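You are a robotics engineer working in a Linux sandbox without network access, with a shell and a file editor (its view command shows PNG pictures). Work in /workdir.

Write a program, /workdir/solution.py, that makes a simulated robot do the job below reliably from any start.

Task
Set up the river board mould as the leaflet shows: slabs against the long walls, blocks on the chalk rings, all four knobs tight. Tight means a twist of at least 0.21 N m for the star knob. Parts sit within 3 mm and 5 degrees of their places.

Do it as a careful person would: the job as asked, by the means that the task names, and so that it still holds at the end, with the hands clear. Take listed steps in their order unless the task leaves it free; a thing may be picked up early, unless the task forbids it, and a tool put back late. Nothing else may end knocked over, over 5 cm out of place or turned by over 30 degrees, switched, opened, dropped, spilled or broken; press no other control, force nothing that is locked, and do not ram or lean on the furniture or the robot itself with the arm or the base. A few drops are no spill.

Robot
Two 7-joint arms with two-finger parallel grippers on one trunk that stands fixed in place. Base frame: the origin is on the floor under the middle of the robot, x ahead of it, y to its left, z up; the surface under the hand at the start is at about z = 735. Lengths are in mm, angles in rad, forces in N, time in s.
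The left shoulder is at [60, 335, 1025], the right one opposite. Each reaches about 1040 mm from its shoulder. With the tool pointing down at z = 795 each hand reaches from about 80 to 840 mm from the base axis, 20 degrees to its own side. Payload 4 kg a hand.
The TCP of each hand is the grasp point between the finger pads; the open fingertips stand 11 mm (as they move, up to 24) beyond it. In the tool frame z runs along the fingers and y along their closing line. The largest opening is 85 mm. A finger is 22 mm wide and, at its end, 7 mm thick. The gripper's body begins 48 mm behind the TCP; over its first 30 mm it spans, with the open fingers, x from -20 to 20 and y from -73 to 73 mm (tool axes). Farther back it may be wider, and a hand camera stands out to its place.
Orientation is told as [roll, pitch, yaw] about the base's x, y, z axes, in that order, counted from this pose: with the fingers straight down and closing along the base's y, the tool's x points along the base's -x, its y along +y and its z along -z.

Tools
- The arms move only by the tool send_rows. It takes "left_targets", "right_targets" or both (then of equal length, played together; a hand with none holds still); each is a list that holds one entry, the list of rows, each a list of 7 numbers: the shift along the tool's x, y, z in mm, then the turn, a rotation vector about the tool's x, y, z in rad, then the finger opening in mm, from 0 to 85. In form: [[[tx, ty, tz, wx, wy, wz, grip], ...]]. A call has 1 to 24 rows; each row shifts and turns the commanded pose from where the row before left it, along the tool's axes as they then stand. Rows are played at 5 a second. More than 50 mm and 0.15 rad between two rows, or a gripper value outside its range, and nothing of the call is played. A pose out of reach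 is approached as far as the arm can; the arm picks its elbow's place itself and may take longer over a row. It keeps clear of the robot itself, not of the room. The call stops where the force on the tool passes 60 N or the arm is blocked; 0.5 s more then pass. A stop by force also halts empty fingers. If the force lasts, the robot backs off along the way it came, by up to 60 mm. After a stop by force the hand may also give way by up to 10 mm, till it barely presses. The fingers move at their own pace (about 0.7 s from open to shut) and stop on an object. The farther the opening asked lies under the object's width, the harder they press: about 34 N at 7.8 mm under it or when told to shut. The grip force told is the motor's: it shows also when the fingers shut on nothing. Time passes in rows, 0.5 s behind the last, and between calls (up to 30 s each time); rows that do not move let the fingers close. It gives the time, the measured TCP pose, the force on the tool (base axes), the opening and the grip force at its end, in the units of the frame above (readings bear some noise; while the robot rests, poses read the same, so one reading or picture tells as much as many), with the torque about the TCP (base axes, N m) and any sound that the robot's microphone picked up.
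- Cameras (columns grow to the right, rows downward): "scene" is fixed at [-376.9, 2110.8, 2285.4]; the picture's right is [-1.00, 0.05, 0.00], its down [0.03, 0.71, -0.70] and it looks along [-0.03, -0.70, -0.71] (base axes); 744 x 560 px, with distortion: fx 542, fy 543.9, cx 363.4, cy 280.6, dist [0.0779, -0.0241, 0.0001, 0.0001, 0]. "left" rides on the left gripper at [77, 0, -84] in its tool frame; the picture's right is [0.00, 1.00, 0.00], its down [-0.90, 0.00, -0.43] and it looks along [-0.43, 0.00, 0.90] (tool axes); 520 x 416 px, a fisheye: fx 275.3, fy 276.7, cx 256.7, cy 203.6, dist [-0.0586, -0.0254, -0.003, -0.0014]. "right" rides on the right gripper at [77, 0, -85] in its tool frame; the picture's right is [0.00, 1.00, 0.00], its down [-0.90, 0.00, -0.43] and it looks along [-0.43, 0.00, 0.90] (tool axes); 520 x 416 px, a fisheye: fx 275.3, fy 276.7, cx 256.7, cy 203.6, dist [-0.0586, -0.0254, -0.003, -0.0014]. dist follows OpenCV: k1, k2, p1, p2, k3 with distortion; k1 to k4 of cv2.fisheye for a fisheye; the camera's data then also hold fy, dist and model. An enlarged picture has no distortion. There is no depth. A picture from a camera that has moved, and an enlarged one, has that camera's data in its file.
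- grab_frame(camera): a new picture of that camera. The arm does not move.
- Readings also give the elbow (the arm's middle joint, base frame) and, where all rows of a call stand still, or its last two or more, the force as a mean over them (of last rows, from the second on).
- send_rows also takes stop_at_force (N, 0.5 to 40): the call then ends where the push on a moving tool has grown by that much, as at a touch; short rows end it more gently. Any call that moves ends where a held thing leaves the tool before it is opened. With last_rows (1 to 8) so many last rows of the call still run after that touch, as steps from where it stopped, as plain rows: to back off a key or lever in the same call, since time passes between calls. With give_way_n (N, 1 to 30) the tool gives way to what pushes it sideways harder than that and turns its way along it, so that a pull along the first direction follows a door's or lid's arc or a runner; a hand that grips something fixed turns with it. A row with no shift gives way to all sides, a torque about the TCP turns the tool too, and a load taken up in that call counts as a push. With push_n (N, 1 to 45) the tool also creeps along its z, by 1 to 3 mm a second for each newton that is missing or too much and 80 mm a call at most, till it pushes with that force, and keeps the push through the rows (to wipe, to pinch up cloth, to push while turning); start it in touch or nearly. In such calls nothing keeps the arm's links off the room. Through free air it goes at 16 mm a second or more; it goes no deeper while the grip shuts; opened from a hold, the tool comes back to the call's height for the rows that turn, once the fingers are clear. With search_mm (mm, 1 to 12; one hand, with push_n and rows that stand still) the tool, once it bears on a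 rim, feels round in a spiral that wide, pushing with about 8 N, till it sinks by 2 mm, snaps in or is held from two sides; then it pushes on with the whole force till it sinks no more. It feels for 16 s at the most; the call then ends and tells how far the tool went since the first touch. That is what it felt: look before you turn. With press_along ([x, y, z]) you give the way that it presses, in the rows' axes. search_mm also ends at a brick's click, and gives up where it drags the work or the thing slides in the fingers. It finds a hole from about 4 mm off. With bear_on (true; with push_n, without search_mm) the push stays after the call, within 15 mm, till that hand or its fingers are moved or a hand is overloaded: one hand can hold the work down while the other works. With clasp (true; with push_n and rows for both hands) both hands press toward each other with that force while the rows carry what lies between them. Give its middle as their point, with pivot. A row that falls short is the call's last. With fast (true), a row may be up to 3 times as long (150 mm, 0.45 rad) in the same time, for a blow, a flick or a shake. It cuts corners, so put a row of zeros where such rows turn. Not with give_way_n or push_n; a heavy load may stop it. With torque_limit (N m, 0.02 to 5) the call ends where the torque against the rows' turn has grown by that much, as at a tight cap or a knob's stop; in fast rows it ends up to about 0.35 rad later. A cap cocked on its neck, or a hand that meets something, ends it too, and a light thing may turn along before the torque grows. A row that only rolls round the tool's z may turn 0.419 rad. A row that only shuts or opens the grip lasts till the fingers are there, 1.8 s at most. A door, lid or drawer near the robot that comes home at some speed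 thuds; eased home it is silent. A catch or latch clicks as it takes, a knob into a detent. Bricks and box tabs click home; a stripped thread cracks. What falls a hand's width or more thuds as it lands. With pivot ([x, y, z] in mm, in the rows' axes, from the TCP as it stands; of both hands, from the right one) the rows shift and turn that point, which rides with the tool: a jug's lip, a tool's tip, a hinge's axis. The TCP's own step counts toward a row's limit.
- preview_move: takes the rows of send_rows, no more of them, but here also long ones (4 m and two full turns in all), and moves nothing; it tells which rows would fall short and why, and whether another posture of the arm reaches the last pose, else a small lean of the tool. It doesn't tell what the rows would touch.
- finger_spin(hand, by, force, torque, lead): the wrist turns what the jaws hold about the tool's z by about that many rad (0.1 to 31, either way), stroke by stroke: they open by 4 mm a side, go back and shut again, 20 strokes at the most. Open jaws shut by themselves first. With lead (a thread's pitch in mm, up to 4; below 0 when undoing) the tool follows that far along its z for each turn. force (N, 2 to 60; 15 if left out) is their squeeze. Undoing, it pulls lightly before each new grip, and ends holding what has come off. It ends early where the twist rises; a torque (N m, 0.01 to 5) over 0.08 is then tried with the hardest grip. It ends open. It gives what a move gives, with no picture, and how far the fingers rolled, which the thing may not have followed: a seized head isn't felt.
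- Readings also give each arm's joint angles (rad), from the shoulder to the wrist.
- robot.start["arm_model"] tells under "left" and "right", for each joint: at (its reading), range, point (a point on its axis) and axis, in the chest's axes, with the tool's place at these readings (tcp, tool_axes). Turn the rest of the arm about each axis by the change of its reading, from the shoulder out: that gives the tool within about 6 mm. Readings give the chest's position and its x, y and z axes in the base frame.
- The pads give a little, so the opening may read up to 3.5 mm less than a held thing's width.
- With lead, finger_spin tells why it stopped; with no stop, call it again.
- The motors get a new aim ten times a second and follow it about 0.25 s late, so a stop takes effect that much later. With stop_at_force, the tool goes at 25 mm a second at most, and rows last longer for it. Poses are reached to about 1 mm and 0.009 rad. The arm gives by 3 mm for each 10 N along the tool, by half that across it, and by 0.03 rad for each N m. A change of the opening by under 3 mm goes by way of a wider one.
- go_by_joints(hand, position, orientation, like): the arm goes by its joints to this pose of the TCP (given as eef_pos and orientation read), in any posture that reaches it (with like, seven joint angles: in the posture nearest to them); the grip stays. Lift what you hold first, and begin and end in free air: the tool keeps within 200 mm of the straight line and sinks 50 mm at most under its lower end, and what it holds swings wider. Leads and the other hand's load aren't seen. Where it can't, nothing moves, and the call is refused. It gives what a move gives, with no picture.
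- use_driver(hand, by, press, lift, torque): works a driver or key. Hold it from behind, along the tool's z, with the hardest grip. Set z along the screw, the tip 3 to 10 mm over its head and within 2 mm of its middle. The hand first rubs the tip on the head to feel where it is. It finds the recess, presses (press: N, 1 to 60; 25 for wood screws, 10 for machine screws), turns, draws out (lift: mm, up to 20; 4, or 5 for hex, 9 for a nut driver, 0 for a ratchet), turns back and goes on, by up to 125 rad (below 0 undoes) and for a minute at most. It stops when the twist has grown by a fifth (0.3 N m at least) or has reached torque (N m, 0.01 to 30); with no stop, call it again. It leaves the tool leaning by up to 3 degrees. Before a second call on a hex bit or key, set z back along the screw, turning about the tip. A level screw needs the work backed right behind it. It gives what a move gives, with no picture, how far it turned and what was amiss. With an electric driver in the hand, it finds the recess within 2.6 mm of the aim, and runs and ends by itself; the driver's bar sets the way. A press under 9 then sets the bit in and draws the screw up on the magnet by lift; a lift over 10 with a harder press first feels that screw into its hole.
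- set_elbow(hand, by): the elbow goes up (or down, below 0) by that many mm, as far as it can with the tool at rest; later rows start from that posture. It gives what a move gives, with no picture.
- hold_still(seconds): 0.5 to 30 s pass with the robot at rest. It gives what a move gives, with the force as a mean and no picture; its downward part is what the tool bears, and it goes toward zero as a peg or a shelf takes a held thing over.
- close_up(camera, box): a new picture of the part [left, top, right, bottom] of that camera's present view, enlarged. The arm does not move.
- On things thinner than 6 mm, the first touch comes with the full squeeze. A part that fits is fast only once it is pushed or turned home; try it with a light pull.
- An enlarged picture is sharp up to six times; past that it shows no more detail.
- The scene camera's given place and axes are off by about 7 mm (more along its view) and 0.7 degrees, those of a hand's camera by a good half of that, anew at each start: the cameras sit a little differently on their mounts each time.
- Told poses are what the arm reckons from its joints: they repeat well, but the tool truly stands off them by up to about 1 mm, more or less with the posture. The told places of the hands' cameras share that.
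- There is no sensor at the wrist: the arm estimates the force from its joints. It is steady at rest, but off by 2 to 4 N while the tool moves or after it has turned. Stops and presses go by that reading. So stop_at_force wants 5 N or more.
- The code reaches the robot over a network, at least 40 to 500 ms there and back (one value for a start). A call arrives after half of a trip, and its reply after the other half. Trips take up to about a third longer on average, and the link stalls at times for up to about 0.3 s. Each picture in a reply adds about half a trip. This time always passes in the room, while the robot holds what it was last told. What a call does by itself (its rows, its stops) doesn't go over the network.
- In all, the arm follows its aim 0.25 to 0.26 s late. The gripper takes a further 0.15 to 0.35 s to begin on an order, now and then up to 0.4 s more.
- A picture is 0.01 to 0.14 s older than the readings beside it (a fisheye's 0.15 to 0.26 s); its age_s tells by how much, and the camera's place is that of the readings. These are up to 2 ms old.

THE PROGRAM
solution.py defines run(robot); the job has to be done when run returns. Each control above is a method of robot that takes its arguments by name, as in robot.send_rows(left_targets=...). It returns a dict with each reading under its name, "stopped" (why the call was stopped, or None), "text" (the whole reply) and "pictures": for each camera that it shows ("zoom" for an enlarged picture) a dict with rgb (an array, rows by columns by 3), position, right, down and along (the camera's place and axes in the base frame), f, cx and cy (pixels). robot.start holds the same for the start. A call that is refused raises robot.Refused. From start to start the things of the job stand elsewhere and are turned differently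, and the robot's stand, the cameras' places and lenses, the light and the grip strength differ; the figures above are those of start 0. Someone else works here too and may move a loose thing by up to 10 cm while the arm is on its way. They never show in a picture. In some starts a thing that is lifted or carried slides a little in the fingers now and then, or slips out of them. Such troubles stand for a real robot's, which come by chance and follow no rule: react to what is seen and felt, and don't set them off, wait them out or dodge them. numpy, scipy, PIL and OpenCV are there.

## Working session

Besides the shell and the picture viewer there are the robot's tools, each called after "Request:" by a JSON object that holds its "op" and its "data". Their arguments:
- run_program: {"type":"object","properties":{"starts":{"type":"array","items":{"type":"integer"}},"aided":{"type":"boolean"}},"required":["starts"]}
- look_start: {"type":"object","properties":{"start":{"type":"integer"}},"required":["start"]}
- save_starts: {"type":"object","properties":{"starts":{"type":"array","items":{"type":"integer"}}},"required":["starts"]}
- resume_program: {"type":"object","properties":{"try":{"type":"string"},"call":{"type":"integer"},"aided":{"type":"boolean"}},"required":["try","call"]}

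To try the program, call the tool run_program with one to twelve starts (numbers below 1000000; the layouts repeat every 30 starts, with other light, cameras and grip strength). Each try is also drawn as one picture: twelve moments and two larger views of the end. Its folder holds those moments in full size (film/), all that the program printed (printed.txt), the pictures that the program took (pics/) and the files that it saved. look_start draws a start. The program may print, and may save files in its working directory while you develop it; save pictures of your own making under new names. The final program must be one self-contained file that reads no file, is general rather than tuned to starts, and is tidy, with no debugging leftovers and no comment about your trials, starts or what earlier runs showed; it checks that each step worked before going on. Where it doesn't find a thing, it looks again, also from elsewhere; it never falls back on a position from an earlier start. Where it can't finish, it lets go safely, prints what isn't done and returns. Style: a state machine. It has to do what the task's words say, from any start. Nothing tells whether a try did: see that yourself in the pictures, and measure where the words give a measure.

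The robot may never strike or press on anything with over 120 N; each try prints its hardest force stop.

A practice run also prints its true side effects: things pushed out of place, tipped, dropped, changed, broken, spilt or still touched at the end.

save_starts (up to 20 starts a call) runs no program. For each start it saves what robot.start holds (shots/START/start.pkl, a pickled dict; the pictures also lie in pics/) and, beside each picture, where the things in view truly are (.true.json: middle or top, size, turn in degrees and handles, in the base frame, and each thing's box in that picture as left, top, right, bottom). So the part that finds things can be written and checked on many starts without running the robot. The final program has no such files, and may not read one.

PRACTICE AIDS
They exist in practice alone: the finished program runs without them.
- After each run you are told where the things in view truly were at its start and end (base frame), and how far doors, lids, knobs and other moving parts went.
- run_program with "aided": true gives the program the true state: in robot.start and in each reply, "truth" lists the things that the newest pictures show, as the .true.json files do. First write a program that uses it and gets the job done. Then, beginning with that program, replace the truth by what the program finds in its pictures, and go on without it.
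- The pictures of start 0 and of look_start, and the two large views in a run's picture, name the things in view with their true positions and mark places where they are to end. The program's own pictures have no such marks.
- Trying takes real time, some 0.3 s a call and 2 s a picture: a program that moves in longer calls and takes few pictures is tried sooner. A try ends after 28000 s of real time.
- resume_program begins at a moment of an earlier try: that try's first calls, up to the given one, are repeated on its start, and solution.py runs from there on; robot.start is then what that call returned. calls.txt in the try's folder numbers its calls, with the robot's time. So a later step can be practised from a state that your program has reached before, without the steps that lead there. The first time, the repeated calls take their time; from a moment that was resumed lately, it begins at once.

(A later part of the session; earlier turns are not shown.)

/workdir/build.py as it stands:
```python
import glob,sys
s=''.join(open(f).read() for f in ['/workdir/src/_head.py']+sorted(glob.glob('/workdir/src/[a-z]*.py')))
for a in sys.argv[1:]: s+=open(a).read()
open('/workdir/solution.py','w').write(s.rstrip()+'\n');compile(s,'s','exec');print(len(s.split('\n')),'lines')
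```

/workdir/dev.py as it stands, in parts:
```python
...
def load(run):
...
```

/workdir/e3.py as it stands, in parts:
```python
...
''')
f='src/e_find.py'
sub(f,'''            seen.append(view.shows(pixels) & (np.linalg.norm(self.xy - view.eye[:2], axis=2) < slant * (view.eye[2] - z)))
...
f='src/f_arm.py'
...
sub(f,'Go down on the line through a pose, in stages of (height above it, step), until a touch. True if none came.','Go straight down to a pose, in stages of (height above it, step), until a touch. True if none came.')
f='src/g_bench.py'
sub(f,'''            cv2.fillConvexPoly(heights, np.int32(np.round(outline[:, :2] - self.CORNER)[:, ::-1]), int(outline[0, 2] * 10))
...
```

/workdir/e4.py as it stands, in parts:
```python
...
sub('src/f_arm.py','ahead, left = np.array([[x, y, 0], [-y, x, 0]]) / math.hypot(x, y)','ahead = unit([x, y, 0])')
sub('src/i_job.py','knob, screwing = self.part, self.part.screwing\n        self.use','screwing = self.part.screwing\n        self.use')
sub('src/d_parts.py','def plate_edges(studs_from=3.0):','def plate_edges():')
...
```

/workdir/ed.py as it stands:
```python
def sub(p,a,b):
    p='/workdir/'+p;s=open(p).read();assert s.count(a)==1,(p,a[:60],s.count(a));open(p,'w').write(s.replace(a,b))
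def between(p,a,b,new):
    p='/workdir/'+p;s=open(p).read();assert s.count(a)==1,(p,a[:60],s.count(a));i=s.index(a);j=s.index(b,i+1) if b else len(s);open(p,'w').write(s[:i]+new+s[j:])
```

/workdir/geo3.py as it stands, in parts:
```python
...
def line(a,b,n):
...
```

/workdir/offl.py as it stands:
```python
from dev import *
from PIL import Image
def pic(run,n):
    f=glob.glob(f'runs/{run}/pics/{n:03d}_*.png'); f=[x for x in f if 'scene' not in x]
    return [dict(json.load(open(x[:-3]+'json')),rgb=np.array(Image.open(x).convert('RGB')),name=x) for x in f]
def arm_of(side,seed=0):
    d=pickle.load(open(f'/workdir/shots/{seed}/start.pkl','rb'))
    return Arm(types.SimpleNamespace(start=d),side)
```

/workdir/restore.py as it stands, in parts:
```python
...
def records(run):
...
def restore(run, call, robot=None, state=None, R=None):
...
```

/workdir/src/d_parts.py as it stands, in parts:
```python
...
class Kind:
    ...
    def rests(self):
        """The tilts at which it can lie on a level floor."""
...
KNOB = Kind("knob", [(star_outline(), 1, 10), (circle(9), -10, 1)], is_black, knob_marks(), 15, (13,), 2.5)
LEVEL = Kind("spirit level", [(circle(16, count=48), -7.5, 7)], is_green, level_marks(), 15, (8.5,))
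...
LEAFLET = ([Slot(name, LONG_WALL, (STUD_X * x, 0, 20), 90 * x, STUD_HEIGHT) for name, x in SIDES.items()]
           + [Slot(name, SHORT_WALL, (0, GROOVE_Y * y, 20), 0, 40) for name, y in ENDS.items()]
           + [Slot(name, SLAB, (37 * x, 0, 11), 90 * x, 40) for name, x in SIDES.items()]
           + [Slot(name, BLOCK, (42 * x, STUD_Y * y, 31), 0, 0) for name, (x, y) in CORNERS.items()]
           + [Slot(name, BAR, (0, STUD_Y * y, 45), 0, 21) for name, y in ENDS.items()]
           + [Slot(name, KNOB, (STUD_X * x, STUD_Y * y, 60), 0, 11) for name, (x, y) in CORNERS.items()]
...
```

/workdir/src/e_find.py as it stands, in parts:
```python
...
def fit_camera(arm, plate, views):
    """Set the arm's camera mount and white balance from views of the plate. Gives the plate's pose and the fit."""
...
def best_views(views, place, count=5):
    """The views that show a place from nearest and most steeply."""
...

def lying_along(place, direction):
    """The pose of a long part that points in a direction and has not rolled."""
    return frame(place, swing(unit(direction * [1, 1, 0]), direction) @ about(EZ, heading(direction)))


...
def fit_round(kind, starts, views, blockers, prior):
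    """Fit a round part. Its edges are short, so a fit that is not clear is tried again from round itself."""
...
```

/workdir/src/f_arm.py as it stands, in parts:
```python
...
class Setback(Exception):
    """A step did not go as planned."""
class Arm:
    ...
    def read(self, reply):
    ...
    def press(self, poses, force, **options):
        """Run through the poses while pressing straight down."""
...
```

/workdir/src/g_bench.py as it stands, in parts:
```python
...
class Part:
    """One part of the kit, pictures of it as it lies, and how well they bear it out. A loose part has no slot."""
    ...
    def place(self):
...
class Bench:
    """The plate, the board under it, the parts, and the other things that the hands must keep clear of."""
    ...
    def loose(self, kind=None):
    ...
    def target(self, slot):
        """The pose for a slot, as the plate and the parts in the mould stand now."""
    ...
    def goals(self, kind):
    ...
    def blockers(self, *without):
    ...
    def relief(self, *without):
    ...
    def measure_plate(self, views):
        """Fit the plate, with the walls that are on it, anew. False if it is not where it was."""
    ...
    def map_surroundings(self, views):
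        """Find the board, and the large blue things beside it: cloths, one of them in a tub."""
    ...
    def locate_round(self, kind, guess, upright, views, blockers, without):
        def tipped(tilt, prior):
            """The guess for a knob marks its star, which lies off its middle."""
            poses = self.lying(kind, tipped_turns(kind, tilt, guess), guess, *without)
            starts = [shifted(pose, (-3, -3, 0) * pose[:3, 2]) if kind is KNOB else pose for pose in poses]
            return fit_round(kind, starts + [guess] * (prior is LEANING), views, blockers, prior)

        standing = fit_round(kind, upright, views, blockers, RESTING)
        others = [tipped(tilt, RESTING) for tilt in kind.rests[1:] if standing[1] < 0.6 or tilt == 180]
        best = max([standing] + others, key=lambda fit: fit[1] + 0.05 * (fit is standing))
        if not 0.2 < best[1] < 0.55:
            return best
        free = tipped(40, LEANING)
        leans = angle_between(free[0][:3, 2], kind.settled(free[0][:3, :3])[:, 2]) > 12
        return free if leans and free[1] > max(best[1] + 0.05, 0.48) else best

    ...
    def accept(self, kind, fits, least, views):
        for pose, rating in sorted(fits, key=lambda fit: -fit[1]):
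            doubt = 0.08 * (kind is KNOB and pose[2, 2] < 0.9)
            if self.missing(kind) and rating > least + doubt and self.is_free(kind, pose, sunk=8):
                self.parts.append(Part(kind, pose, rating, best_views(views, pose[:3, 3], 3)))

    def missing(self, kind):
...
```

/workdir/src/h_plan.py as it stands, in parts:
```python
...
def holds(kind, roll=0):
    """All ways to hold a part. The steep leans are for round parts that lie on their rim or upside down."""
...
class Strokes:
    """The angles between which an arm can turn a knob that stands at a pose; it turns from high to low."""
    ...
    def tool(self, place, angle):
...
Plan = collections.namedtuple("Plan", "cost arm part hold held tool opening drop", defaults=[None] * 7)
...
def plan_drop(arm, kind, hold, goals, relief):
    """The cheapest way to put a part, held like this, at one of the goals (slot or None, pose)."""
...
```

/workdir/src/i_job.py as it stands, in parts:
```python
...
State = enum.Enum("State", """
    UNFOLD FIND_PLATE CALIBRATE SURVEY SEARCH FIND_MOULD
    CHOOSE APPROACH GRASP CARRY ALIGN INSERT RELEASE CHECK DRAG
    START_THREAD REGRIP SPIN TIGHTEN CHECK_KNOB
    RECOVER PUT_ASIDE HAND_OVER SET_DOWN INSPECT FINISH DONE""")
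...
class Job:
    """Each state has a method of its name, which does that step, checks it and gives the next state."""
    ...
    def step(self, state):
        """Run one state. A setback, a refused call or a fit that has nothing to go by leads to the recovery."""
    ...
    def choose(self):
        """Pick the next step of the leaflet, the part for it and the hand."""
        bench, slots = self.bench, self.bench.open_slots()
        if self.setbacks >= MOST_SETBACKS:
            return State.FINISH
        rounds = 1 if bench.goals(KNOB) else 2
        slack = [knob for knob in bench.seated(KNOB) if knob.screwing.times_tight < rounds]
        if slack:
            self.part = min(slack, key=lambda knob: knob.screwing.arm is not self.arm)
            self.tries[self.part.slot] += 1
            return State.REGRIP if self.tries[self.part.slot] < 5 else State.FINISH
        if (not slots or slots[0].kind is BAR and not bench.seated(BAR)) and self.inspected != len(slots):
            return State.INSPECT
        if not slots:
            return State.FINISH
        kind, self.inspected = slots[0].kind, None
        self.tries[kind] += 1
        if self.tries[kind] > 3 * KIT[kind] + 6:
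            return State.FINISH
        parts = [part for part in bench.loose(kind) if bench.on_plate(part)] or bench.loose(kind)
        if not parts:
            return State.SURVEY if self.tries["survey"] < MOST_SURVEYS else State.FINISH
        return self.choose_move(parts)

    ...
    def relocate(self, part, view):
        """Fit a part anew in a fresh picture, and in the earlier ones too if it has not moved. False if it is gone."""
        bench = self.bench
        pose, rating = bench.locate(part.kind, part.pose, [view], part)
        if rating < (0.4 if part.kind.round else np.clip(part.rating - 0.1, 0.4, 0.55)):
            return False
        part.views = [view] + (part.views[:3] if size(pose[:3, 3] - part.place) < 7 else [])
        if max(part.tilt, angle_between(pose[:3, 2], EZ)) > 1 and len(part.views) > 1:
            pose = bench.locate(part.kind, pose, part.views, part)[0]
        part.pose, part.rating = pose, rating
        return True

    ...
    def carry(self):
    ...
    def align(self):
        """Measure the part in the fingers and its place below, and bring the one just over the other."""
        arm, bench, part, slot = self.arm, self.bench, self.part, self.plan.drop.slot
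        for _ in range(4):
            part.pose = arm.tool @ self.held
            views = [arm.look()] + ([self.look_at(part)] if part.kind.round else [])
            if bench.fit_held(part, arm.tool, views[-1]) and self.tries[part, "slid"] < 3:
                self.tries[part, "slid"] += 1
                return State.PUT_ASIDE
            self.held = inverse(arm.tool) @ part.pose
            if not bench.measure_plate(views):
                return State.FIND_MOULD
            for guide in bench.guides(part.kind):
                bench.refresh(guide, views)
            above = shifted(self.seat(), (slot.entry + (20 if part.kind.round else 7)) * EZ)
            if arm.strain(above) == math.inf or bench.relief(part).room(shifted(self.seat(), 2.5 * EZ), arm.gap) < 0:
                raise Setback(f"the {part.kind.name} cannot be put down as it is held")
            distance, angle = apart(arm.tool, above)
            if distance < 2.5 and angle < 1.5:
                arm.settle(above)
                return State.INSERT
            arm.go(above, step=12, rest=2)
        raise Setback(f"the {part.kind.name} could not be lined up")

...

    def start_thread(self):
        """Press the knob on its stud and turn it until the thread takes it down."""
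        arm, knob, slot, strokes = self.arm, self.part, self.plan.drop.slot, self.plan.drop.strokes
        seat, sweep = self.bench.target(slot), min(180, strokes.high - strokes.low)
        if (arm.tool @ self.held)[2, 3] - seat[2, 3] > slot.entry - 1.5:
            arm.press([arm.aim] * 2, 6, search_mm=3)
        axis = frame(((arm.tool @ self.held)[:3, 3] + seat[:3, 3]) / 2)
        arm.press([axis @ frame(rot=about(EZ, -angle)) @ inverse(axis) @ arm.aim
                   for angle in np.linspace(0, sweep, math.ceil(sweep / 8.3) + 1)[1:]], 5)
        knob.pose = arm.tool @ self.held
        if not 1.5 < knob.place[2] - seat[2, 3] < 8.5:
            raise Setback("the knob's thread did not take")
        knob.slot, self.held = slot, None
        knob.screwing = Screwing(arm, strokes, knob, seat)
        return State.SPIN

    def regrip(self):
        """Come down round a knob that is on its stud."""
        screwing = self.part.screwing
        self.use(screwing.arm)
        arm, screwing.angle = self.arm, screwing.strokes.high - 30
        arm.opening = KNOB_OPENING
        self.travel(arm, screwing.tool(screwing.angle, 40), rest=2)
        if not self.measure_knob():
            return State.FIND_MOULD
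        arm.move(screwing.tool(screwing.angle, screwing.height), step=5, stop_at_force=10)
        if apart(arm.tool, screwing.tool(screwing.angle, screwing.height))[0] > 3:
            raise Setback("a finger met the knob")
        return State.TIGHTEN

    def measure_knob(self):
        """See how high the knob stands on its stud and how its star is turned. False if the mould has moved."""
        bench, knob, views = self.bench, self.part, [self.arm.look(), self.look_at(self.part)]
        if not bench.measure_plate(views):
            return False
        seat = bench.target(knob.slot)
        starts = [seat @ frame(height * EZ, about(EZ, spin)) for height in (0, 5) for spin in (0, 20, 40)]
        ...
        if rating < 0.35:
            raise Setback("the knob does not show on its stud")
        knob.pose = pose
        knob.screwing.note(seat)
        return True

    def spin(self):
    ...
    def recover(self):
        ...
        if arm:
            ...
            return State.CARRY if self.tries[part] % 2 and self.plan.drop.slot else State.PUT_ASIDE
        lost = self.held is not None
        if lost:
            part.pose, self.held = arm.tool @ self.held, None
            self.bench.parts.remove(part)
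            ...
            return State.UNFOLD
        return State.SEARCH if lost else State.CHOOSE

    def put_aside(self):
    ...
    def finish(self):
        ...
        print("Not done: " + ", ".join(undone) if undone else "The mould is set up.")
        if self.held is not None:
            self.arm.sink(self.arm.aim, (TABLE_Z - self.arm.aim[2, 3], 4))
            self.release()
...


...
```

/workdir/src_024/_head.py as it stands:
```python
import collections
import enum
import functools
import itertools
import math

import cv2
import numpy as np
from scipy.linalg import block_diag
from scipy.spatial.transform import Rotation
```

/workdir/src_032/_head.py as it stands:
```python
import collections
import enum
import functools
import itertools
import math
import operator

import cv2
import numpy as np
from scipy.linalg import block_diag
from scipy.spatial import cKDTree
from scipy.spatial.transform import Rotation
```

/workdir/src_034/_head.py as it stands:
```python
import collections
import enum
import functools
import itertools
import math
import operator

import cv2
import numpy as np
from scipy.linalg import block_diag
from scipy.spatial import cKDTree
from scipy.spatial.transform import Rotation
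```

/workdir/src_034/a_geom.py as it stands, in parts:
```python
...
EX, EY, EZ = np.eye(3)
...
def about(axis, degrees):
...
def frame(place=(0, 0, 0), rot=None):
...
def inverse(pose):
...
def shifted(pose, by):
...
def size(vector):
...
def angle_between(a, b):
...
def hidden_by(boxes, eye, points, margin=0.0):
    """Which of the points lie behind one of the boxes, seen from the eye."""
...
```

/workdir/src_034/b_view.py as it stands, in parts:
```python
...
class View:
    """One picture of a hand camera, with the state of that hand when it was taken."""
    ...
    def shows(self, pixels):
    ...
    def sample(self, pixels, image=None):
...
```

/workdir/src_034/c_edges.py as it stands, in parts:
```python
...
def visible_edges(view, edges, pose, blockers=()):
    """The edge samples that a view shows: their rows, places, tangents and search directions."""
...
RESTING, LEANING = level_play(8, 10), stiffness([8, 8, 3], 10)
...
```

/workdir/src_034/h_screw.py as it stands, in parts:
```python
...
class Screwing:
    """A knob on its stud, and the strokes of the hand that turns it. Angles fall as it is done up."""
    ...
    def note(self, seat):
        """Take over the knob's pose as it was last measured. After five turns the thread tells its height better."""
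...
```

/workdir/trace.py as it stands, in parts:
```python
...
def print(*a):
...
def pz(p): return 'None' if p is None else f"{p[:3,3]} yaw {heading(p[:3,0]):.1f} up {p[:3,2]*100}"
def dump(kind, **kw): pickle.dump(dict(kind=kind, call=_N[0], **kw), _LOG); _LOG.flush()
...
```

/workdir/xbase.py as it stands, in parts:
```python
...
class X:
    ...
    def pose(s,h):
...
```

```bash
cd /workdir; cp -r src src_035; cat > e5.py <<'E'
from ed import *
sub('src/e_find.py','''def lying_along(''','''def outline_filled(kind, pose, views):
    """The area within a part's outline that has its colour, less the area that has not, as a share of its size."""
    areas = []
    for view in views:
        cell = 2 * view.lens["f"] / size(view.eye - pose[:3, 3])
        pixels = cell * np.unique(np.round(view.pixels(carry(pose, 0.93 * kind.cloud)) / cell), axis=0)
        colour = kind.colour(*view.sample(pixels, np.dstack(view.tint)).T)
        areas.append(4 * (2 * colour - 1) @ view.shows(pixels))
    return sum(areas) / max(len(areas), 1) / kind.length / kind.width


def lying_along(''')
sub('src/g_bench.py','''        standing = fit_round(kind, upright, views, blockers, RESTING)
        others = [tipped(tilt, RESTING) for tilt in kind.rests[1:] if standing[1] < 0.6 or tilt == 180]
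        best = max([standing] + others, key=lambda fit: fit[1] + 0.05 * (fit is standing))
''','''        def filled(fit):
            """A knob that is tipped toward the camera has the edges of one that stands, but not its outline."""
            return outline_filled(kind, fit[0], views) if kind is KNOB else 1.0

        standing = fit_round(kind, upright, views, blockers, RESTING)
        doubtful = standing[1] < 0.6 or filled(standing) < 0.78
        others = [tipped(tilt, RESTING) for tilt in kind.rests[1:] if doubtful or tilt == 180]
        best = max([standing] + others, key=lambda fit: fit[1] + 0.7 * filled(fit) + 0.05 * (fit is standing))
''')
sub('src/i_job.py','''        part.views = [view] + (part.views[:3] if size(pose[:3, 3] - part.place) < 7 else [])
''','''        axis = np.outer((0, part.kind.height / 2), EZ)
        moved = min(map(size, carry(pose, axis) - carry(part.pose, axis)))
        part.views = [view] + (part.views[:3] if moved < 7 else [])
''')
E
python e5.py; cat > t59.py <<'E'
from t58 import *
import t58
for c in C:
    v=view(c);F=[outline_filled(KNOB,f[0],[v]) for f in c[9]];m=[f[1]+.7*x for f,x in zip(c[9],F)];m[0]+=.05
    k={0:0,57:1,90:2}[c[1]]
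    print(c[0],c[1],'%.2f'%F[0],'%+.2f'%(m[k]-max(m[:k]+m[k+1:])),end=' | ')
E
python t59.py
```

```text
202/742 57 0.61 +0.28 | 202/745 57 0.52 +0.07 | 202/747 57 0.38 +0.27 | 202/750 57 0.53 +0.10 | 202/752 57 0.49 +0.10 | 150/312 0 0.68 +0.29 | 150/380 0 0.68 +0.31 | 150/446 0 0.67 +0.26 | 150/514 0 0.74 +0.31 | 153/369 0 0.69 +0.28 | 153/436 0 0.69 +0.24 | 153/506 0 0.71 +0.27 | 153/571 0 0.71 +0.25 | 154/332 0 0.72 +0.28 | 154/404 0 0.69 +0.26 | 154/473 0 0.68 +0.26 | 154/541 0 0.71 +0.30 | 155/314 0 0.67 +0.21 | 155/437 0 0.69 +0.20 | 155/555 0 0.73 +0.27 | 155/639 0 0.74 +0.23 | 161/351 0 0.70 +0.22 | 161/422 0 0.73 +0.26 | 161/492 0 0.73 +0.30 | 161/558 57 0.76 +0.03 | 161/581 0 0.68 +0.27 | 162/298 0 0.68 +0.23 | 162/366 0 0.67 +0.31 | 162/435 0 0.69 +0.27 | 162/502 0 0.68 +0.28 | 164/313 0 0.71 +0.28 | 164/385 0 0.70 +0.23 | 164/452 0 0.70 +0.25 | 164/518 0 0.74 +0.25 | 165/313 0 0.71 +0.22 | 165/381 0 0.70 +0.25 | 165/450 0 0.70 +0.29 | 165/469 0 0.71 +0.32 | 165/547 0 0.71 +0.28 | 166/338 0 0.72 +0.29 | 166/403 0 0.72 +0.25 | 166/469 0 0.72 +0.33 | 166/537 0 0.71 +0.31 | 171/300 0 0.69 +0.20 | 171/366 0 0.66 +0.28 | 171/431 0 0.73 +0.27 | 171/499 0 0.71 +0.26 | 172/372 0 0.73 +0.29 | 172/440 0 0.69 +0.32 | 172/509 0 0.51 +0.22 | 172/637 90 0.55 +0.14 | 172/654 57 0.67 +0.28 | 172/668 0 0.70 +0.28 | 173/417 0 0.73 +0.26 | 173/484 0 0.66 +0.31 | 173/500 0 0.30 +0.25 | 173/519 0 0.52 +0.24 | 173/587 0 0.70 +0.27 | 173/653 0 0.68 +0.28 | 175/315 0 0.72 +0.35 | 175/382 0 0.68 +0.27 | 175/445 0 0.71 +0.26 | 175/510 90 0.72 +0.09 | 175/532 0 0.64 +0.29 | 186/405 0 0.33 +0.21 | 186/473 0 0.70 +0.26 | 186/540 0 0.70 +0.29 | 186/631 0 0.43 +0.28 | 187/317 0 0.72 +0.31 | 187/382 0 0.71 +0.31 | 187/447 0 0.72 +0.32 | 187/518 0 0.69 +0.29 | 188/337 0 0.72 +0.29 | 188/406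 0 0.72 +0.30 | 188/474 0 0.74 +0.34 | 188/491 0 0.71 +0.31 | 188/685 0 0.77 +0.25 | 189/362 0 0.69 +0.23 | 189/430 0 0.69 +0.22 | 189/499 0 0.66 +0.23 | 189/570 0 0.68 +0.27 | 190/296 0 0.70 +0.37 | 190/363 0 0.68 +0.34 | 190/431 0 0.70 +0.36 | 190/499 0 0.69 +0.37 | 
```

```bash
cd /workdir; cat > e6.py <<'E'
from ed import *
sub('src/g_bench.py','doubtful = standing[1] < 0.6 or filled(standing) < 0.78','doubtful = standing[1] < 0.6 or guess[2, 2] < 0.9 or filled(standing) < 0.62')
sub('src/g_bench.py','0.7 * filled(fit)','0.9 * filled(fit)')
between('src/i_job.py','    def start_thread(self):','    def regrip(self):','''    def start_thread(self):
        """Press the knob on its stud and turn it until the thread takes it down."""
        arm, knob, slot, strokes = self.arm, self.part, self.plan.drop.slot, self.plan.drop.strokes
        seat, sweep = self.bench.target(slot), min(180, strokes.high - strokes.low)
        if self.height_on_stud(seat) > slot.entry - 1.5:
            arm.press([arm.aim] * 2, 6, search_mm=3)
            self.height_on_stud(seat)
        axis = frame((knob.place + seat[:3, 3]) / 2)
        arm.press([axis @ frame(rot=about(EZ, -angle)) @ inverse(axis) @ arm.aim
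                   for angle in np.linspace(0, sweep, math.ceil(sweep / 8.3) + 1)[1:]], 5)
        if not 1.5 < self.height_on_stud(seat) < 8.5:
            raise Setback("the knob's thread did not take")
        knob.slot, self.held = slot, None
        knob.screwing = Screwing(arm, strokes, knob, seat)
        return State.SPIN

    def height_on_stud(self, seat):
        """How far the held knob is above its seat. It has to be on the stud's line."""
        self.part.pose = self.arm.tool @ self.held
        if size((self.part.pose - seat)[:2, 3]) > 5:
            raise Setback("the knob slid off its stud")
        return self.part.place[2] - seat[2, 3]

''')
E
python e6.py; cat > t60.py <<'E'
import re,glob,numpy as np
D=[]
for f in sorted(glob.glob('runs/03[34]_*/out.txt')+glob.glob('runs/027_*/out.txt')):
    st=None
    for l in open(f):
        if l.startswith('== '): st=l.split()[1]
        m=re.match(r'    knob \[(.*?)\]',l)
        if m and st=='START_THREAD':
            x,y,z=map(float,m[1].split());D.append((np.hypot(abs(x)-68,abs(y)-55),z-60))
D=np.array(D);print(len(D),np.sort(D[:,0])[-8:].round(1),D[:,1].min(),D[:,1].max())
E
python t60.py
```

```text
116 [2.8 2.9 3.  3.  3.1 3.1 3.6 4.4] 3.3599999999999994 6.049999999999997
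```

```bash
cd /workdir; cat > e7.py <<'E'
from ed import *
sub('src/i_job.py','seat)[:2, 3]) > 5:','seat)[:2, 3]) > 6.5:')
sub('src/i_job.py','''            raise Setback("the knob does not show on its stud")
''','''            knob.misses += 1
            if knob.misses > 1:
                bench.parts.remove(knob)
            raise Setback("the knob does not show on its stud")
''')
sub('src/i_job.py','''            self.tries[self.part.slot] += 1
            return State.REGRIP if self.tries[self.part.slot] < 5 else State.FINISH
''','''            self.tries[self.part, "regrip"] += 1
            return State.REGRIP if self.tries[self.part, "regrip"] < 5 else State.FINISH
''')
sub('src/i_job.py','''        lost = self.held is not None
        if lost:
            part.pose,''','''        if self.held is not None:
            part.pose,''')
sub('src/i_job.py','''        return State.SEARCH if lost else State.CHOOSE
''','''        return State.SEARCH if part and part not in self.bench.parts and state_lost else State.CHOOSE
''')
E
python e7.py; grep -n "def recover" -A24 src/i_job.py
```

```text
469:    def recover(self):
470-        """Back straight up, and go on from what the hand holds."""
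471-        arm, part = self.arm, self.part
472-        if arm:
473-            arm.failures.append(arm.goal)
474-        for each in self.arms:
475-            each.back_out()
476-        if self.held is not None and self.grips():
477-            self.tries[part] += 1
478-            arm.go(lifted(arm.aim, part.kind, arm.aim @ self.held), step=10)
479-            return State.CARRY if self.tries[part] % 2 and self.plan.drop.slot else State.PUT_ASIDE
480-        if self.held is not None:
481-            part.pose, self.held = arm.tool @ self.held, None
482-            self.bench.parts.remove(part)
483-        if arm:
484-            arm.grip(max(arm.opening, arm.gap + 4 * (arm.squeeze > 2)))
485-            self.rise(SAFE_Z + 20)
486-        if self.bench is None or self.bench.board is None:
487-            return State.UNFOLD
488-        return State.SEARCH if part and part not in self.bench.parts and state_lost else State.CHOOSE
489-
490-    def put_aside(self):
491-        """Choose a free spot of the board for the held part, so that it can be taken anew."""
492-        spots = free_spots(self.bench, self.part, 8)
493-        drop = plan_drop(self.arm, self.part.kind, self.plan.hold, spots, self.bench.relief(self.part))
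```

```bash
cd /workdir; cat > e8.py <<'E'
from ed import *
f='src/i_job.py'
sub(f,'''        if self.held is not None:
            part.pose,''','''        lost = self.held is not None
        if lost:
            part.pose,''')
sub(f,'if part and part not in self.bench.parts and state_lost else','if lost else')
sub(f,'''        if not self.measure_knob():
            return State.FIND_MOULD
        arm.move''','''        if instead := self.measure_knob():
            return instead
        arm.move''')
sub(f,'''        if not self.measure_knob():
            return State.FIND_MOULD
        if self.part''','''        if instead := self.measure_knob():
            return instead
        if self.part''')
sub(f,'''how its star is turned. False if the mould has moved."""''','''how its star is turned. Gives a state if something is gone."""''')
sub(f,'''        if not bench.measure_plate(views):
            return False
        seat =''','''        if not bench.measure_plate(views):
            return State.FIND_MOULD
        seat =''')
sub(f,'''            if knob.misses > 1:
                bench.parts.remove(knob)
            raise Setback("the knob does not show on its stud")
''','''            if knob.misses < 2:
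                raise Setback("the knob does not show on its stud")
            bench.parts.remove(knob)
            return State.SEARCH
''')
sub(f,'''        knob.screwing.note(seat)
        return True
''','''        knob.screwing.note(seat)
        return None
''')
E
python e8.py; cat > t61.py <<'E'
from offl import *
run='035_start202';out={};W=[]
for side,cal,wide in (('left',(4,5,7,8,11,12),(4,7,11,16,20,22,26,28)),('right',(32,33,36,37,39,40),(32,36,39,44,48,50,54,56))):
    arm=arm_of(side,202);arm.gap=85
    plate,q=fit_camera(arm,frame([528,-4,769]),[View(pic(run,n)[0],arm) for n in cal]);print(pz(plate),q)
    out[side]=(inverse(arm.told_mount)@arm.mount,arm.white);W+=[View(pic(run,n)[0],arm) for n in wide]
b=Bench(plate);b.map_surroundings(W)
b.plate=frame([527.5,-4.5,769],about(EZ,0))
b.parts=[Part(s.kind,b.plate@s.pose) for s in LEAFLET[:-2]]
for p,s in zip(b.parts,LEAFLET): p.slot=s
arm.gap=31.5;print(b.measure_plate([View(pic(run,n)[0],arm) for n in (763,764)]),pz(b.plate))
pickle.dump((out,b.plate,b.board,b.clutter),open('j202.pkl','wb'))
E
python t61.py; cat > tmp_b.py <<'E'

def _run0(robot):
    cal, plate, board, clutter = pickle.load(open('/workdir/j202.pkl', 'rb'))
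    robot.start = dict(robot.start, pictures={s: robot.grab_frame(camera=s)['pictures'][s] for s in ('left', 'right')})
    job = Job(robot)
    for a in job.arms: a.mount, a.white = a.told_mount @ cal[a.side][0], cal[a.side][1]
    b = job.bench = Bench(plate); b.board, b.clutter = board, clutter
    arm = job.arm = job.arms[1]; arm.opening, arm.strength = 19.9, 34.9
    hold = [h for h in holds(KNOB) if h.lean == 0 and h.offset == 0][0]
    for s in LEAFLET[:-2]:
        p = Part(s.kind, plate @ s.pose); p.slot = s; b.parts.append(p)
        if s.kind is KNOB: p.screwing = Screwing(arm, Strokes(arm, hold, shifted(p.pose, 35 * EZ)), p, p.pose); p.screwing.times_tight = 2; p.screwing.turned = 2000
    b.parts.append(Part(LEVEL, frame([360, -284, 760.5])))
    knob = job.part = Part(KNOB, arm.tool @ inverse(hold.pose) @ frame(rot=about(EZ, 30))); b.parts.append(knob)
    job.held = inverse(arm.tool) @ knob.pose
    job.plan = Plan(0, arm, knob, hold, job.held, arm.tool, 48, plan_drop(arm, KNOB, hold, b.goals(KNOB), b.relief(knob)))
    if OLD: job.height_on_stud = lambda seat: (setattr(knob, 'pose', arm.tool @ job.held), 5.0 if arm.tool[2, 3] < 859 else 10.5)[1]
    state = State.START_THREAD
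    while state is not State.DONE:
        state = job.step(state); job.__dict__.pop('height_on_stud', None)
E
sed -i "s/    if OLD: job.height_on_stud = .*/    if OLD: job.start_thread0 = True/" tmp_b.py; python - <<'E'
s=open('/workdir/tmp_b.py').read()
s=s.replace("    if OLD: job.start_thread0 = True\n","    h0 = Job.height_on_stud\n    if OLD: Job.height_on_stud = lambda s, seat: (setattr(knob, 'pose', arm.tool @ job.held), 5.0 if arm.tool[2, 3] < 859 else 10.5)[1]\n").replace("job.__dict__.pop('height_on_stud', None)","Job.height_on_stud = h0")
open('/workdir/tmp_b.py','w').write(s)
E
echo "OLD = False" > tmp_c.py; python build.py trace.py tmp_b.py tmp_c.py
```

```text
[530.35  -5.74 769.  ] yaw -0.34 up [  0.     0.01 100.  ] 0.9285562184031044
[529.54  -4.93 769.  ] yaw -0.53 up [ -0.  -0. 100.] 0.9315814025637918
True [526.43  -4.14 769.  ] yaw -0.77 up [ -0.   0. 100.]
2531 lines
```

Request:
{"op": "resume_program", "data": {"try": "035_start202", "call": 708}}

```text
start 202: the program ran to its end; ended at 2160 s after 147 calls; force stops 0; side effects: none; picture: runs/038_start202/film.png
truly, at the start (base frame, mm): long mould wall middle [490.0, 175.0, 773.0], turned -180.0 degrees; short mould wall middle [389.0, 273.0, 773.0], turned 0.0 degrees; live-edge walnut slab middle [510.0, -232.0, 764.0], turned 0.0 degrees; clamp bar middle [510.0, 325.0, 758.0], turned 0.0 degrees; long mould wall middle [490.0, 225.0, 773.0], turned -180.0 degrees; short mould wall middle [551.0, 273.0, 773.0], turned 0.0 degrees; live-edge walnut slab middle [510.0, -312.0, 764.0], turned 0.0 degrees; clamp bar middle [510.0, -381.0, 758.0], turned 0.0 degrees; hold-down block middle [400.0, 100.0, 762.0], turned -90.0 degrees; hold-down block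 middle [400.0, 42.0, 762.0], turned -90.0 degrees; hold-down block middle [396.0, -83.0, 762.0], turned 69.0 degrees; hold-down block middle [383.0, -189.0, 762.0], turned -104.0 degrees; round spirit level middle [360.0, -284.0, 760.0], turned 85.0 degrees; star knob middle [338.0, 95.0, 763.0], turned -90.0 degrees; star knob middle [290.0, -36.0, 749.0], turned 136.0 degrees; star knob middle [310.0, -87.0, 763.0], turned -34.0 degrees
truly, at the end (base frame, mm): long mould wall middle [595.0, -5.0, 789.0], turned 90.0 degrees; short mould wall middle [526.0, -114.0, 789.0], turned 0.0 degrees; clamp bar middle [527.0, 50.0, 814.0], turned 180.0 degrees; long mould wall middle [457.0, -5.0, 789.0], turned -90.0 degrees; short mould wall middle [527.0, 103.0, 789.0], turned 0.0 degrees; live-edge walnut slab middle [563.0, -4.0, 780.0], turned 90.0 degrees; round spirit level middle [525.0, -155.0, 772.0], turned -125.0 degrees; star knob middle [594.0, 50.0, 829.0], turned -49.0 degrees; blue work t-shirt middle [679.0, 502.0, 785.0], its own corners (two of the hem, then the upper outer ends) [[636.0, 403.0, 741.0], [654.0, 435.0, 740.0], [719.0, 405.0, 769.0], [704.0, 405.0, 743.0]], the middle of its top edge [700.0, 560.0, 818.0], 12% lying open; washing basket middle [685.0, 505.0, 777.0], turned -180.0 degrees; folded blue t-shirt middle [714.0, -574.0, 764.0], turned -89.0 degrees; folded blue t-shirt middle [731.0, -569.0, 744.0], turned -91.0 degrees
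1782 START_THREAD: the knob slid off its stud
2152 The mould is set up.
real 401 cpu 64 mem 175
```

```bash
cd /workdir; python st.py 038_start202 0 200; grep -E "held|^== (CHECK|SET_DOWN) " -A0 runs/038_start202/out.txt | grep -v "^--" | cut -c1-150 | head -20; echo "OLD = True" > tmp_c.py; python build.py trace.py tmp_b.py tmp_c.py
```

```text
!!START_THREAD: the knob slid off its stud PUT_ASIDE#7 SET_DOWN#9 
#15 knob r c5.9 L30 >None SET_DOWN#22 SEARCH#28 
#35 knob r c2.1 L0 >far left 
#116 spirit level r c0.9 L0 > INSPECT#138 FINISH#145 !!The mould is set up.
 #3 1782.5 press<start_thread r [604.9, 51.7, 851.5] [0.011, -0.004, 0.082] F [1.2, 0.1, 0.0] M [0.09, -0.21, 0.1] gap 31.5 34.9 q [ 0.4   1.1  -0.65 
   held SLID shift [-6.67 -0.08  1.99] turn [  0.14 -30.42  -0.05] r0.57
== SET_DOWN #9 t 1798
== CHECK #14 t 1810
== SET_DOWN #22 t 1846
== CHECK #27 t 1858
   held  shift [ 0.59 -0.47  0.1 ] turn [-0.07 -0.06 -0.04] r0.88
   held  shift [0.26 0.23 0.01] turn [-0.01 -0.03 -0.02] r0.86
   held  shift [2.04 1.39 0.67] turn [-0.24  0.24  0.01] r0.65
   held  shift [-0.39 -0.4   0.54] turn [-0.35  0.45 -0.06] r0.71
== CHECK #137 t 2132
2531 lines
```

Request:
{"op": "resume_program", "data": {"try": "035_start202", "call": 708}}

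```text
start 202: the program ran to its end; ended at 2951 s after 197 calls; force stops 0; side effects: none; picture: runs/039_start202/film.png
truly, at the start (base frame, mm): long mould wall middle [490.0, 175.0, 773.0], turned -180.0 degrees; short mould wall middle [389.0, 273.0, 773.0], turned 0.0 degrees; live-edge walnut slab middle [510.0, -232.0, 764.0], turned 0.0 degrees; clamp bar middle [510.0, 325.0, 758.0], turned 0.0 degrees; long mould wall middle [490.0, 225.0, 773.0], turned -180.0 degrees; short mould wall middle [551.0, 273.0, 773.0], turned 0.0 degrees; live-edge walnut slab middle [510.0, -312.0, 764.0], turned 0.0 degrees; clamp bar middle [510.0, -381.0, 758.0], turned 0.0 degrees; hold-down block middle [400.0, 100.0, 762.0], turned -90.0 degrees; hold-down block middle [400.0, 42.0, 762.0], turned -90.0 degrees; hold-down block middle [396.0, -83.0, 762.0], turned 69.0 degrees; hold-down block middle [383.0, -189.0, 762.0], turned -104.0 degrees; round spirit level middle [360.0, -284.0, 760.0], turned 85.0 degrees; star knob middle [338.0, 95.0, 763.0], turned -90.0 degrees; star knob middle [290.0, -36.0, 749.0], turned 136.0 degrees; star knob middle [310.0, -87.0, 763.0], turned -34.0 degrees
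truly, at the end (base frame, mm): long mould wall middle [599.0, 1.0, 789.0], turned 91.0 degrees; short mould wall middle [531.0, -108.0, 789.0], turned 1.0 degrees; live-edge walnut slab middle [493.0, 0.0, 780.0], turned -89.0 degrees; clamp bar middle [530.0, 56.0, 814.0], turned -179.0 degrees; long mould wall middle [461.0, 0.0, 789.0], turned -89.0 degrees; short mould wall middle [529.0, 108.0, 789.0], turned 1.0 degrees; live-edge walnut slab middle [567.0, 2.0, 780.0], turned 91.0 degrees; clamp bar middle [531.0, -54.0, 814.0], turned 1.0 degrees; hold-down block middle [488.0, 55.0, 800.0], turned -91.0 degrees; hold-down block middle [572.0, 57.0, 800.0], turned 74.0 degrees; round spirit level middle [360.0, -284.0, 760.0], turned 85.0 degrees; star knob middle [461.0, 56.0, 829.0], turned -99.0 degrees; star knob middle [569.0, 28.0, 804.0], turned -131.0 degrees; star knob middle [462.0, -54.0, 829.0], turned 80.0 degrees; star knob middle [598.0, -53.0, 829.0], turned -48.0 degrees; blue work t-shirt middle [679.0, 502.0, 785.0], its own corners (two of the hem, then the upper outer ends) [[636.0, 403.0, 741.0], [654.0, 435.0, 740.0], [719.0, 405.0, 769.0], [704.0, 405.0, 743.0]], the middle of its top edge [700.0, 560.0, 818.0], 12% lying open
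1791 SPIN: the fingers did not close on the knob
1796 REGRIP: the knob does not show on its stud
1932 GRASP: the fingers did not close on a knob
2914 Not done: far left knob, spirit level
real 1681 cpu 1080 mem 221
```

```bash
cd /workdir; python st.py 039_start202 0 200; grep -E "^==|cpu|part knob|plan|^!!" runs/039_start202/out.txt | cut -c1-160 | awk 'NR>8 && NR<110' | tr '\n' ' ' | sed 's/== /\n/g' | cut -c1-330
```

```text
!!SPIN: the fingers did not close on the knob !!REGRIP: the knob does not show on its stud SEARCH#18 
#24 knob l c40.0 L150 >None SEARCH#28 
#34 knob l c12.7 L45 >None !!GRASP: the fingers did not close on a knob 
#42 knob r c20.2 L45 >None !!GRASP: the fingers did not close on a knob SEARCH#59 SEARCH#73 
#79 knob l c11.2 L30 >None SEARCH#82 SEARCH#88 SEARCH#95 SEARCH#110 SEARCH#124 SEARCH#138 SEARCH#144 SEARCH#151 SEARCH#166 SEARCH#172 SEARCH#179 
#186 knob l c8.3 L30 >None SEARCH#189 FINISH#195 !!Not done: far left knob, spirit level
   plan knob [592.63  44.1  829.65] yaw -145.5 up [ 0.84  3.38 99.94] r1.00 right cost 0.0 hold [ 0.    0.   20.76] lean 0 roll 0 open 32/48/44 far left knob    cpu 0.0 
REGRIP #10 t 1793 !! REGRIP: the knob does not show on its stud    cpu 0.4 
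RECOVER #13 t 1796    cpu 0.0 
CHOOSE #15 t 1799    plan knob [595.27  50.71 829.65] yaw -144.8 up [ 0.8   3.39 99.94] r1.00 right cost 0.0 hold [ 0.    0.   20.76] lean 0 roll 0 open 32/48/44 far left knob    cpu 0.0 
REGRIP #15 t 1799    cpu 0.4 
SEARCH #18 t 1802    part knob [ 416.2  -105.78  763.  ] yaw 150.1 up [  -0.   -0. -100.] 0.73    cpu 42.6 
CHOOSE #24 t 1818    plan knob [ 416.2  -105.78  763.  ] yaw 150.1 up [  -0.   -0. -100.] r0.73 left cost 40.0 hold [  8.88   0.   -18.38] lean 150 roll 0 open 32/40/42 None    cpu 1.9 
APPROACH #24 t 1818    plan knob [ 416.2  -105.78  763.  ] yaw 150.1 up [  -0.   -0. -100.] r0.73 left cost 40.0 hold [  8.88   0.   -18.38] lean 150 roll 0 open 32/40/42 None    cpu 1.3 
SEARCH #28 t 1861    part knob [569.06  27.18 804.08] yaw -99.5 up [-69.63 -46.74  54.46] 0.63    cpu 30.4 
CHOOSE #34 t 1877    plan knob [569.06  27.18 804.08] yaw -99.5 up [-69.63 -46.74  54.46] r0.63 left cost 13.3 hold [17.56  0.   22.56] lean 45 roll 0 open 32/48/44 None    cpu 8.8 
APPROACH #34 t 1877    plan knob [568.78  28.98 804.08] yaw -96.9 up [-67.5  -49.77  54.46] r0.64 left cost 12.7 hold [17.56  0.   22.56] lean 45 roll 0 open 32/48/44 None    cpu 11.2 
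GRASP #37 t 1916 !! GRASP: the fingers did not close on a knob    cpu 0.0 
RECOVER #40 t 1932    cpu 0.0 
CHOOSE #42 t 1935    plan knob [568.78  28.98 804.08] yaw -96.9 up [-67.5  -49.77  54.46] r0.64 right cost 16.0 hold [17.56  0.   22.56] lean 45 roll 0 open 32/48/44 None    cpu 9.4 
APPROACH #42 t 1935    plan knob [565.66  25.78 804.08] yaw -129.5 up [-83.68  -5.61  54.46] r0.63 right cost 20.2 hold [ 7.56  0.   22.56] lean 45 roll 0 open 32/34/44 None    cpu 18.4 
GRASP #49 t 1969 !! GRASP: the fingers did not close on a knob    cpu 0.0 
RECOVER #53 t 1987    cpu 0.0 
CHOOSE #55 t 1990    plan knob [565.66  25.78 804.08] yaw -129.5 up [-83.68  -5.61  54.46] r0.63 left cost 20.9 hold [ 7.56  0.   22.56] lean 45 roll 0 open 32/34/44 None    cpu 9.4 
APPROACH #55 t 1990    cpu 4.5 
CHOOSE #59 t 2013    cpu 8.2 
SEARCH #59 t 2013    part knob [569.78  27.55 804.08] yaw -131.0 up [-83.8   -3.35  54.46] 0.57    cpu 83.2 
CHOOSE #73 t 2086    cpu 5.7 
SEARCH #73 t 2086    part knob [430.23 -85.04 766.07] yaw -166.3 up [-70.37  45.62  54.46] 0.84    cpu 22.0 
CHOOSE #79 t 2130    plan knob [430.23 -85.04 766.07] yaw -166.3 up [-70.37  45.62  54.46] r0.84 left cost 11.2 hold [ 3.88  0.   18.38] lean 30 roll 0 open 32/48/44 None    cpu 7.2 
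APPROACH #79 t 2130    plan knob [430.23 -85.04 766.07] yaw -166.3 up [-70.37  45.62  54.46] r0.84 left cost 11.2 hold [ 3.88  0.   18.38] lean 30 roll 0 open 32/48/44 None    cpu 1.7 
SEARCH #82 t 2171    part knob [484.44  75.27 803.97] yaw 88.4 up [ 2.37 83.83 54.46] 0.69    cpu 40.8 
CHOOSE #88 t 2188    cpu 9.4 
SEARCH #88 t 2188    part knob [569.2   27.74 804.08] yaw -125.5 up [-83.08 -11.49  54.46] 0.64    cpu 42.9 
CHOOSE #95 t 2238    cpu 10.0 
SEARCH #95 t 2238    part knob [569.69  27.5  804.08] yaw -131.5 up [-83.82  -2.71  54.46] 0.55    cpu 107.7 
CHOOSE #110 t 2336    cpu 8.2 
SEARCH #110 t 2336    part knob [569.65  27.47 804.07] yaw -132.3 up [-83.85  -1.53  54.46] 0.57    cpu 99.8 
CHOOSE #124 t 2428    cpu 6.2 
SEARCH #124 t 2428    part knob [569.89  27.71 804.08] yaw -132.2 up [-83.85  -1.72  54.47] 0.55    cpu 89.4 
CHOOSE #138 t 2519    cpu 11.1 
SEARCH #138 t 2519    part knob [492.34  43.99 804.8 ] yaw -7.1 up [-12.44 -99.22   0.  ] 0.49    cpu 42.5 
CHOOSE #144 t 2563    cpu 5.7 
SEARCH #144 t 2563    part knob [569.38  27.09 804.07] yaw -130.9 up [-83.79  -3.61  54.46] 0.64    cpu 38.4 
CHOOSE #151 t 2613 
```

```bash
cd /workdir; cat > t62.py <<'E'
from dev import *
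exec(open('restore.py').read())
run='039_start202';R=records(run)
for call in (24,34,79,88,144,186):
    job,st,rec=restore(run,call,None,'CHOOSE',R);b=job.bench
    for p in b.loose(KNOB):
        top=p.place+8*EZ
        print(call,p.place,'%.2f'%p.rating,[(v.number,bool(hidden_by(b.blockers(p),v.eye,top[None])[0]),len(visible_edges(v,KNOB.edges,p.pose,b.blockers(p))[0]),round(angle_between(v.eye-p.place,EZ))) for v in p.views])
E
python t62.py
```

```text
24 [ 416.2  -105.78  763.  ] 0.73 [(6, True, 53, 42)]
34 [569.06  27.18 804.08] 0.63 [(11, False, 272, 38), (12, False, 282, 38), (10, False, 261, 45)]
79 [430.23 -85.04 766.07] 0.84 [(26, True, 0, 36), (25, True, 23, 36)]
88 [484.44  75.27 803.97] 0.69 [(29, False, 33, 35), (28, False, 28, 41)]
144 [492.34  43.99 804.8 ] 0.49 [(57, False, 113, 18), (55, False, 156, 18), (56, False, 119, 26)]
186 [425.65 -85.24 765.96] 0.83 [(76, True, 0, 36), (75, True, 29, 37)]
```

```bash
cd /workdir; cat > e9.py <<'E'
from ed import *
sub('src/g_bench.py','''                self.parts.append(Part(kind, pose, rating, best_views(views, pose[:3, 3], 3)))
''','''                part = Part(kind, pose, rating, best_views(views, pose[:3, 3], 3))
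                if not (kind.round and self.is_hidden(part)):
                    self.parts.append(part)

    def is_hidden(self, part):
        """Whether other parts hide so much of it in all its pictures that its fit means nothing."""
        counts = [[len(visible_edges(view, part.kind.edges, part.pose, blockers)[0])
                   for blockers in (self.blockers(part), ())] for view in part.views]
        return all(shown < 0.3 * whole for shown, whole in counts)
''')
E
python e9.py; cat > t63.py <<'E'
from dev import *
exec(open('restore.py').read())
import sys,time
for run in sys.argv[1:]:
    R=records(run);J=[r for r in R if r['kind']=='job']
    for a,nx in zip(J,J[1:]):
        if a['state'] in('SEARCH','CALIBRATE','SURVEY') and nx['state']=='CHOOSE':
            job,st,rec=restore(run,nx['call'],None,'CHOOSE',R);b=job.bench
            P=[p for p in b.loose() if p.kind.round and p.views]
            print(run[9:],a['state'][:3],nx['call'],[(p.kind.name,p.place.round()) for p in P if b.is_hidden(p)] or '',end='; ')
E
(python t63.py 039_start202 $(ls runs | grep -E "^034_start1[67]") > o1.txt & python t63.py $(ls runs | grep -E "^034_start1[89]") > o2.txt; wait); cat o1.txt o2.txt
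```

```text
202 SEA 24 [('knob', array([ 416., -106.,  763.]))]; 202 SEA 34 ; 202 SEA 73 ; 202 SEA 79 [('knob', array([430., -85., 766.]))]; 202 SEA 88 [('knob', array([484.,  75., 804.]))]; 202 SEA 95 ; 202 SEA 110 ; 202 SEA 124 ; 202 SEA 138 ; 202 SEA 144 ; 202 SEA 151 ; 202 SEA 166 ; 202 SEA 172 [('knob', array([433.,  63., 767.]))]; 202 SEA 179 ; 202 SEA 186 [('knob', array([426., -85., 766.]))]; 202 SEA 195 ; 165 CAL 46 ; 166 CAL 47 ; 171 CAL 46 ; 171 SEA 627 ; 172 CAL 46 ; 172 SEA 206 ; 172 SEA 284 ; 172 SUR 618 ; 172 SEA 624 ; 172 SEA 631 ; 173 CAL 47 ; 173 SEA 498 ; 175 CAL 47 ; 175 SEA 530 ; 186 CAL 47 [('knob', array([ 472., -507.,  743.]))]; 186 SEA 166 [('knob', array([ 472., -507.,  743.]))]; 186 SEA 357 [('knob', array([ 472., -507.,  743.]))]; 186 SEA 620 ; 186 SEA 629 ; 187 CAL 46 ; 188 CAL 47 ; 188 SEA 489 ; 189 CAL 46 ; 189 SEA 712 ; 190 CAL 47 ; 
```

```bash
cd /workdir; python build.py; python lint.py | grep -v "unused local"; awk 'length>120' solution.py; grep -n "def start_thread" -A72 solution.py; cp solution.py final_040.py
```

```text
2421 lines
unused ['__init__']
['done']
2229:    def start_thread(self):
2230-        """Press the knob on its stud and turn it until the thread takes it down."""
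2231-        arm, knob, slot, strokes = self.arm, self.part, self.plan.drop.slot, self.plan.drop.strokes
2232-        seat, sweep = self.bench.target(slot), min(180, strokes.high - strokes.low)
2233-        if self.height_on_stud(seat) > slot.entry - 1.5:
2234-            arm.press([arm.aim] * 2, 6, search_mm=3)
2235-            self.height_on_stud(seat)
2236-        axis = frame((knob.place + seat[:3, 3]) / 2)
2237-        arm.press([axis @ frame(rot=about(EZ, -angle)) @ inverse(axis) @ arm.aim
2238-                   for angle in np.linspace(0, sweep, math.ceil(sweep / 8.3) + 1)[1:]], 5)
2239-        if not 1.5 < self.height_on_stud(seat) < 8.5:
2240-            raise Setback("the knob's thread did not take")
2241-        knob.slot, self.held = slot, None
2242-        knob.screwing = Screwing(arm, strokes, knob, seat)
2243-        return State.SPIN
2244-
2245-    def height_on_stud(self, seat):
2246-        """How far the held knob is above its seat. It has to be on the stud's line."""
2247-        self.part.pose = self.arm.tool @ self.held
2248-        if size((self.part.pose - seat)[:2, 3]) > 6.5:
2249-            raise Setback("the knob slid off its stud")
2250-        return self.part.place[2] - seat[2, 3]
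2251-
2252-    def regrip(self):
2253-        """Come down round a knob that is on its stud."""
2254-        screwing = self.part.screwing
2255-        self.use(screwing.arm)
2256-        arm, screwing.angle = self.arm, screwing.strokes.high - 30
2257-        arm.opening = KNOB_OPENING
2258-        self.travel(arm, screwing.tool(screwing.angle, 40), rest=2)
2259-        if instead := self.measure_knob():
2260-            return instead
2261-        arm.move(screwing.tool(screwing.angle, screwing.height), step=5, stop_at_force=10)
2262-        if apart(arm.tool, screwing.tool(screwing.angle, screwing.height))[0] > 3:
2263-            raise Setback("a finger met the knob")
2264-        return State.TIGHTEN
2265-
2266-    def measure_knob(self):
2267-        """See how high the knob stands on its stud and how its star is turned. Gives a state if something is gone."""
2268-        bench, knob, views = self.bench, self.part, [self.arm.look(), self.look_at(self.part)]
2269-        if not bench.measure_plate(views):
2270-            return State.FIND_MOULD
2271-        seat = bench.target(knob.slot)
2272-        starts = [seat @ frame(height * EZ, about(EZ, spin)) for height in (0, 5) for spin in (0, 20, 40)]
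2273-        on_stud = stiffness([0.4, 0.4, 3], [0.1, 0.1, 10])
2274-        pose, rating = best_fit(KNOB, starts, views[1:], bench.blockers(knob), on_stud, 3.0)
2275-        if rating < 0.35:
2276-            knob.misses += 1
2277-            if knob.misses < 2:
2278-                raise Setback("the knob does not show on its stud")
2279-            bench.parts.remove(knob)
2280-            return State.SEARCH
2281-        knob.pose = pose
2282-        knob.screwing.note(seat)
2283-        return None
2284-
2285-    def spin(self):
2286-        """Run the knob down with a light grip, until it stays behind in the fingers."""
2287-        while self.part.screwing.turned < 14 * 360:
2288-            if not self.part.screwing.stroke():
2289-                return State.TIGHTEN
2290-        self.let_go_of_knob()
2291-        return State.FINISH
2292-
2293-    def tighten(self):
2294-        """Turn on with a firm grip. The star only forces the fingers apart at about twice the twist that is asked."""
2295-        if not self.part.screwing.forces_fingers_apart():
2296-            return State.SPIN
2297-        self.let_go_of_knob()
2298-        return State.CHECK_KNOB
2299-
2300-    def check_knob(self):
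2301-        """A knob only counts as tight if it sits on its bar."""
```

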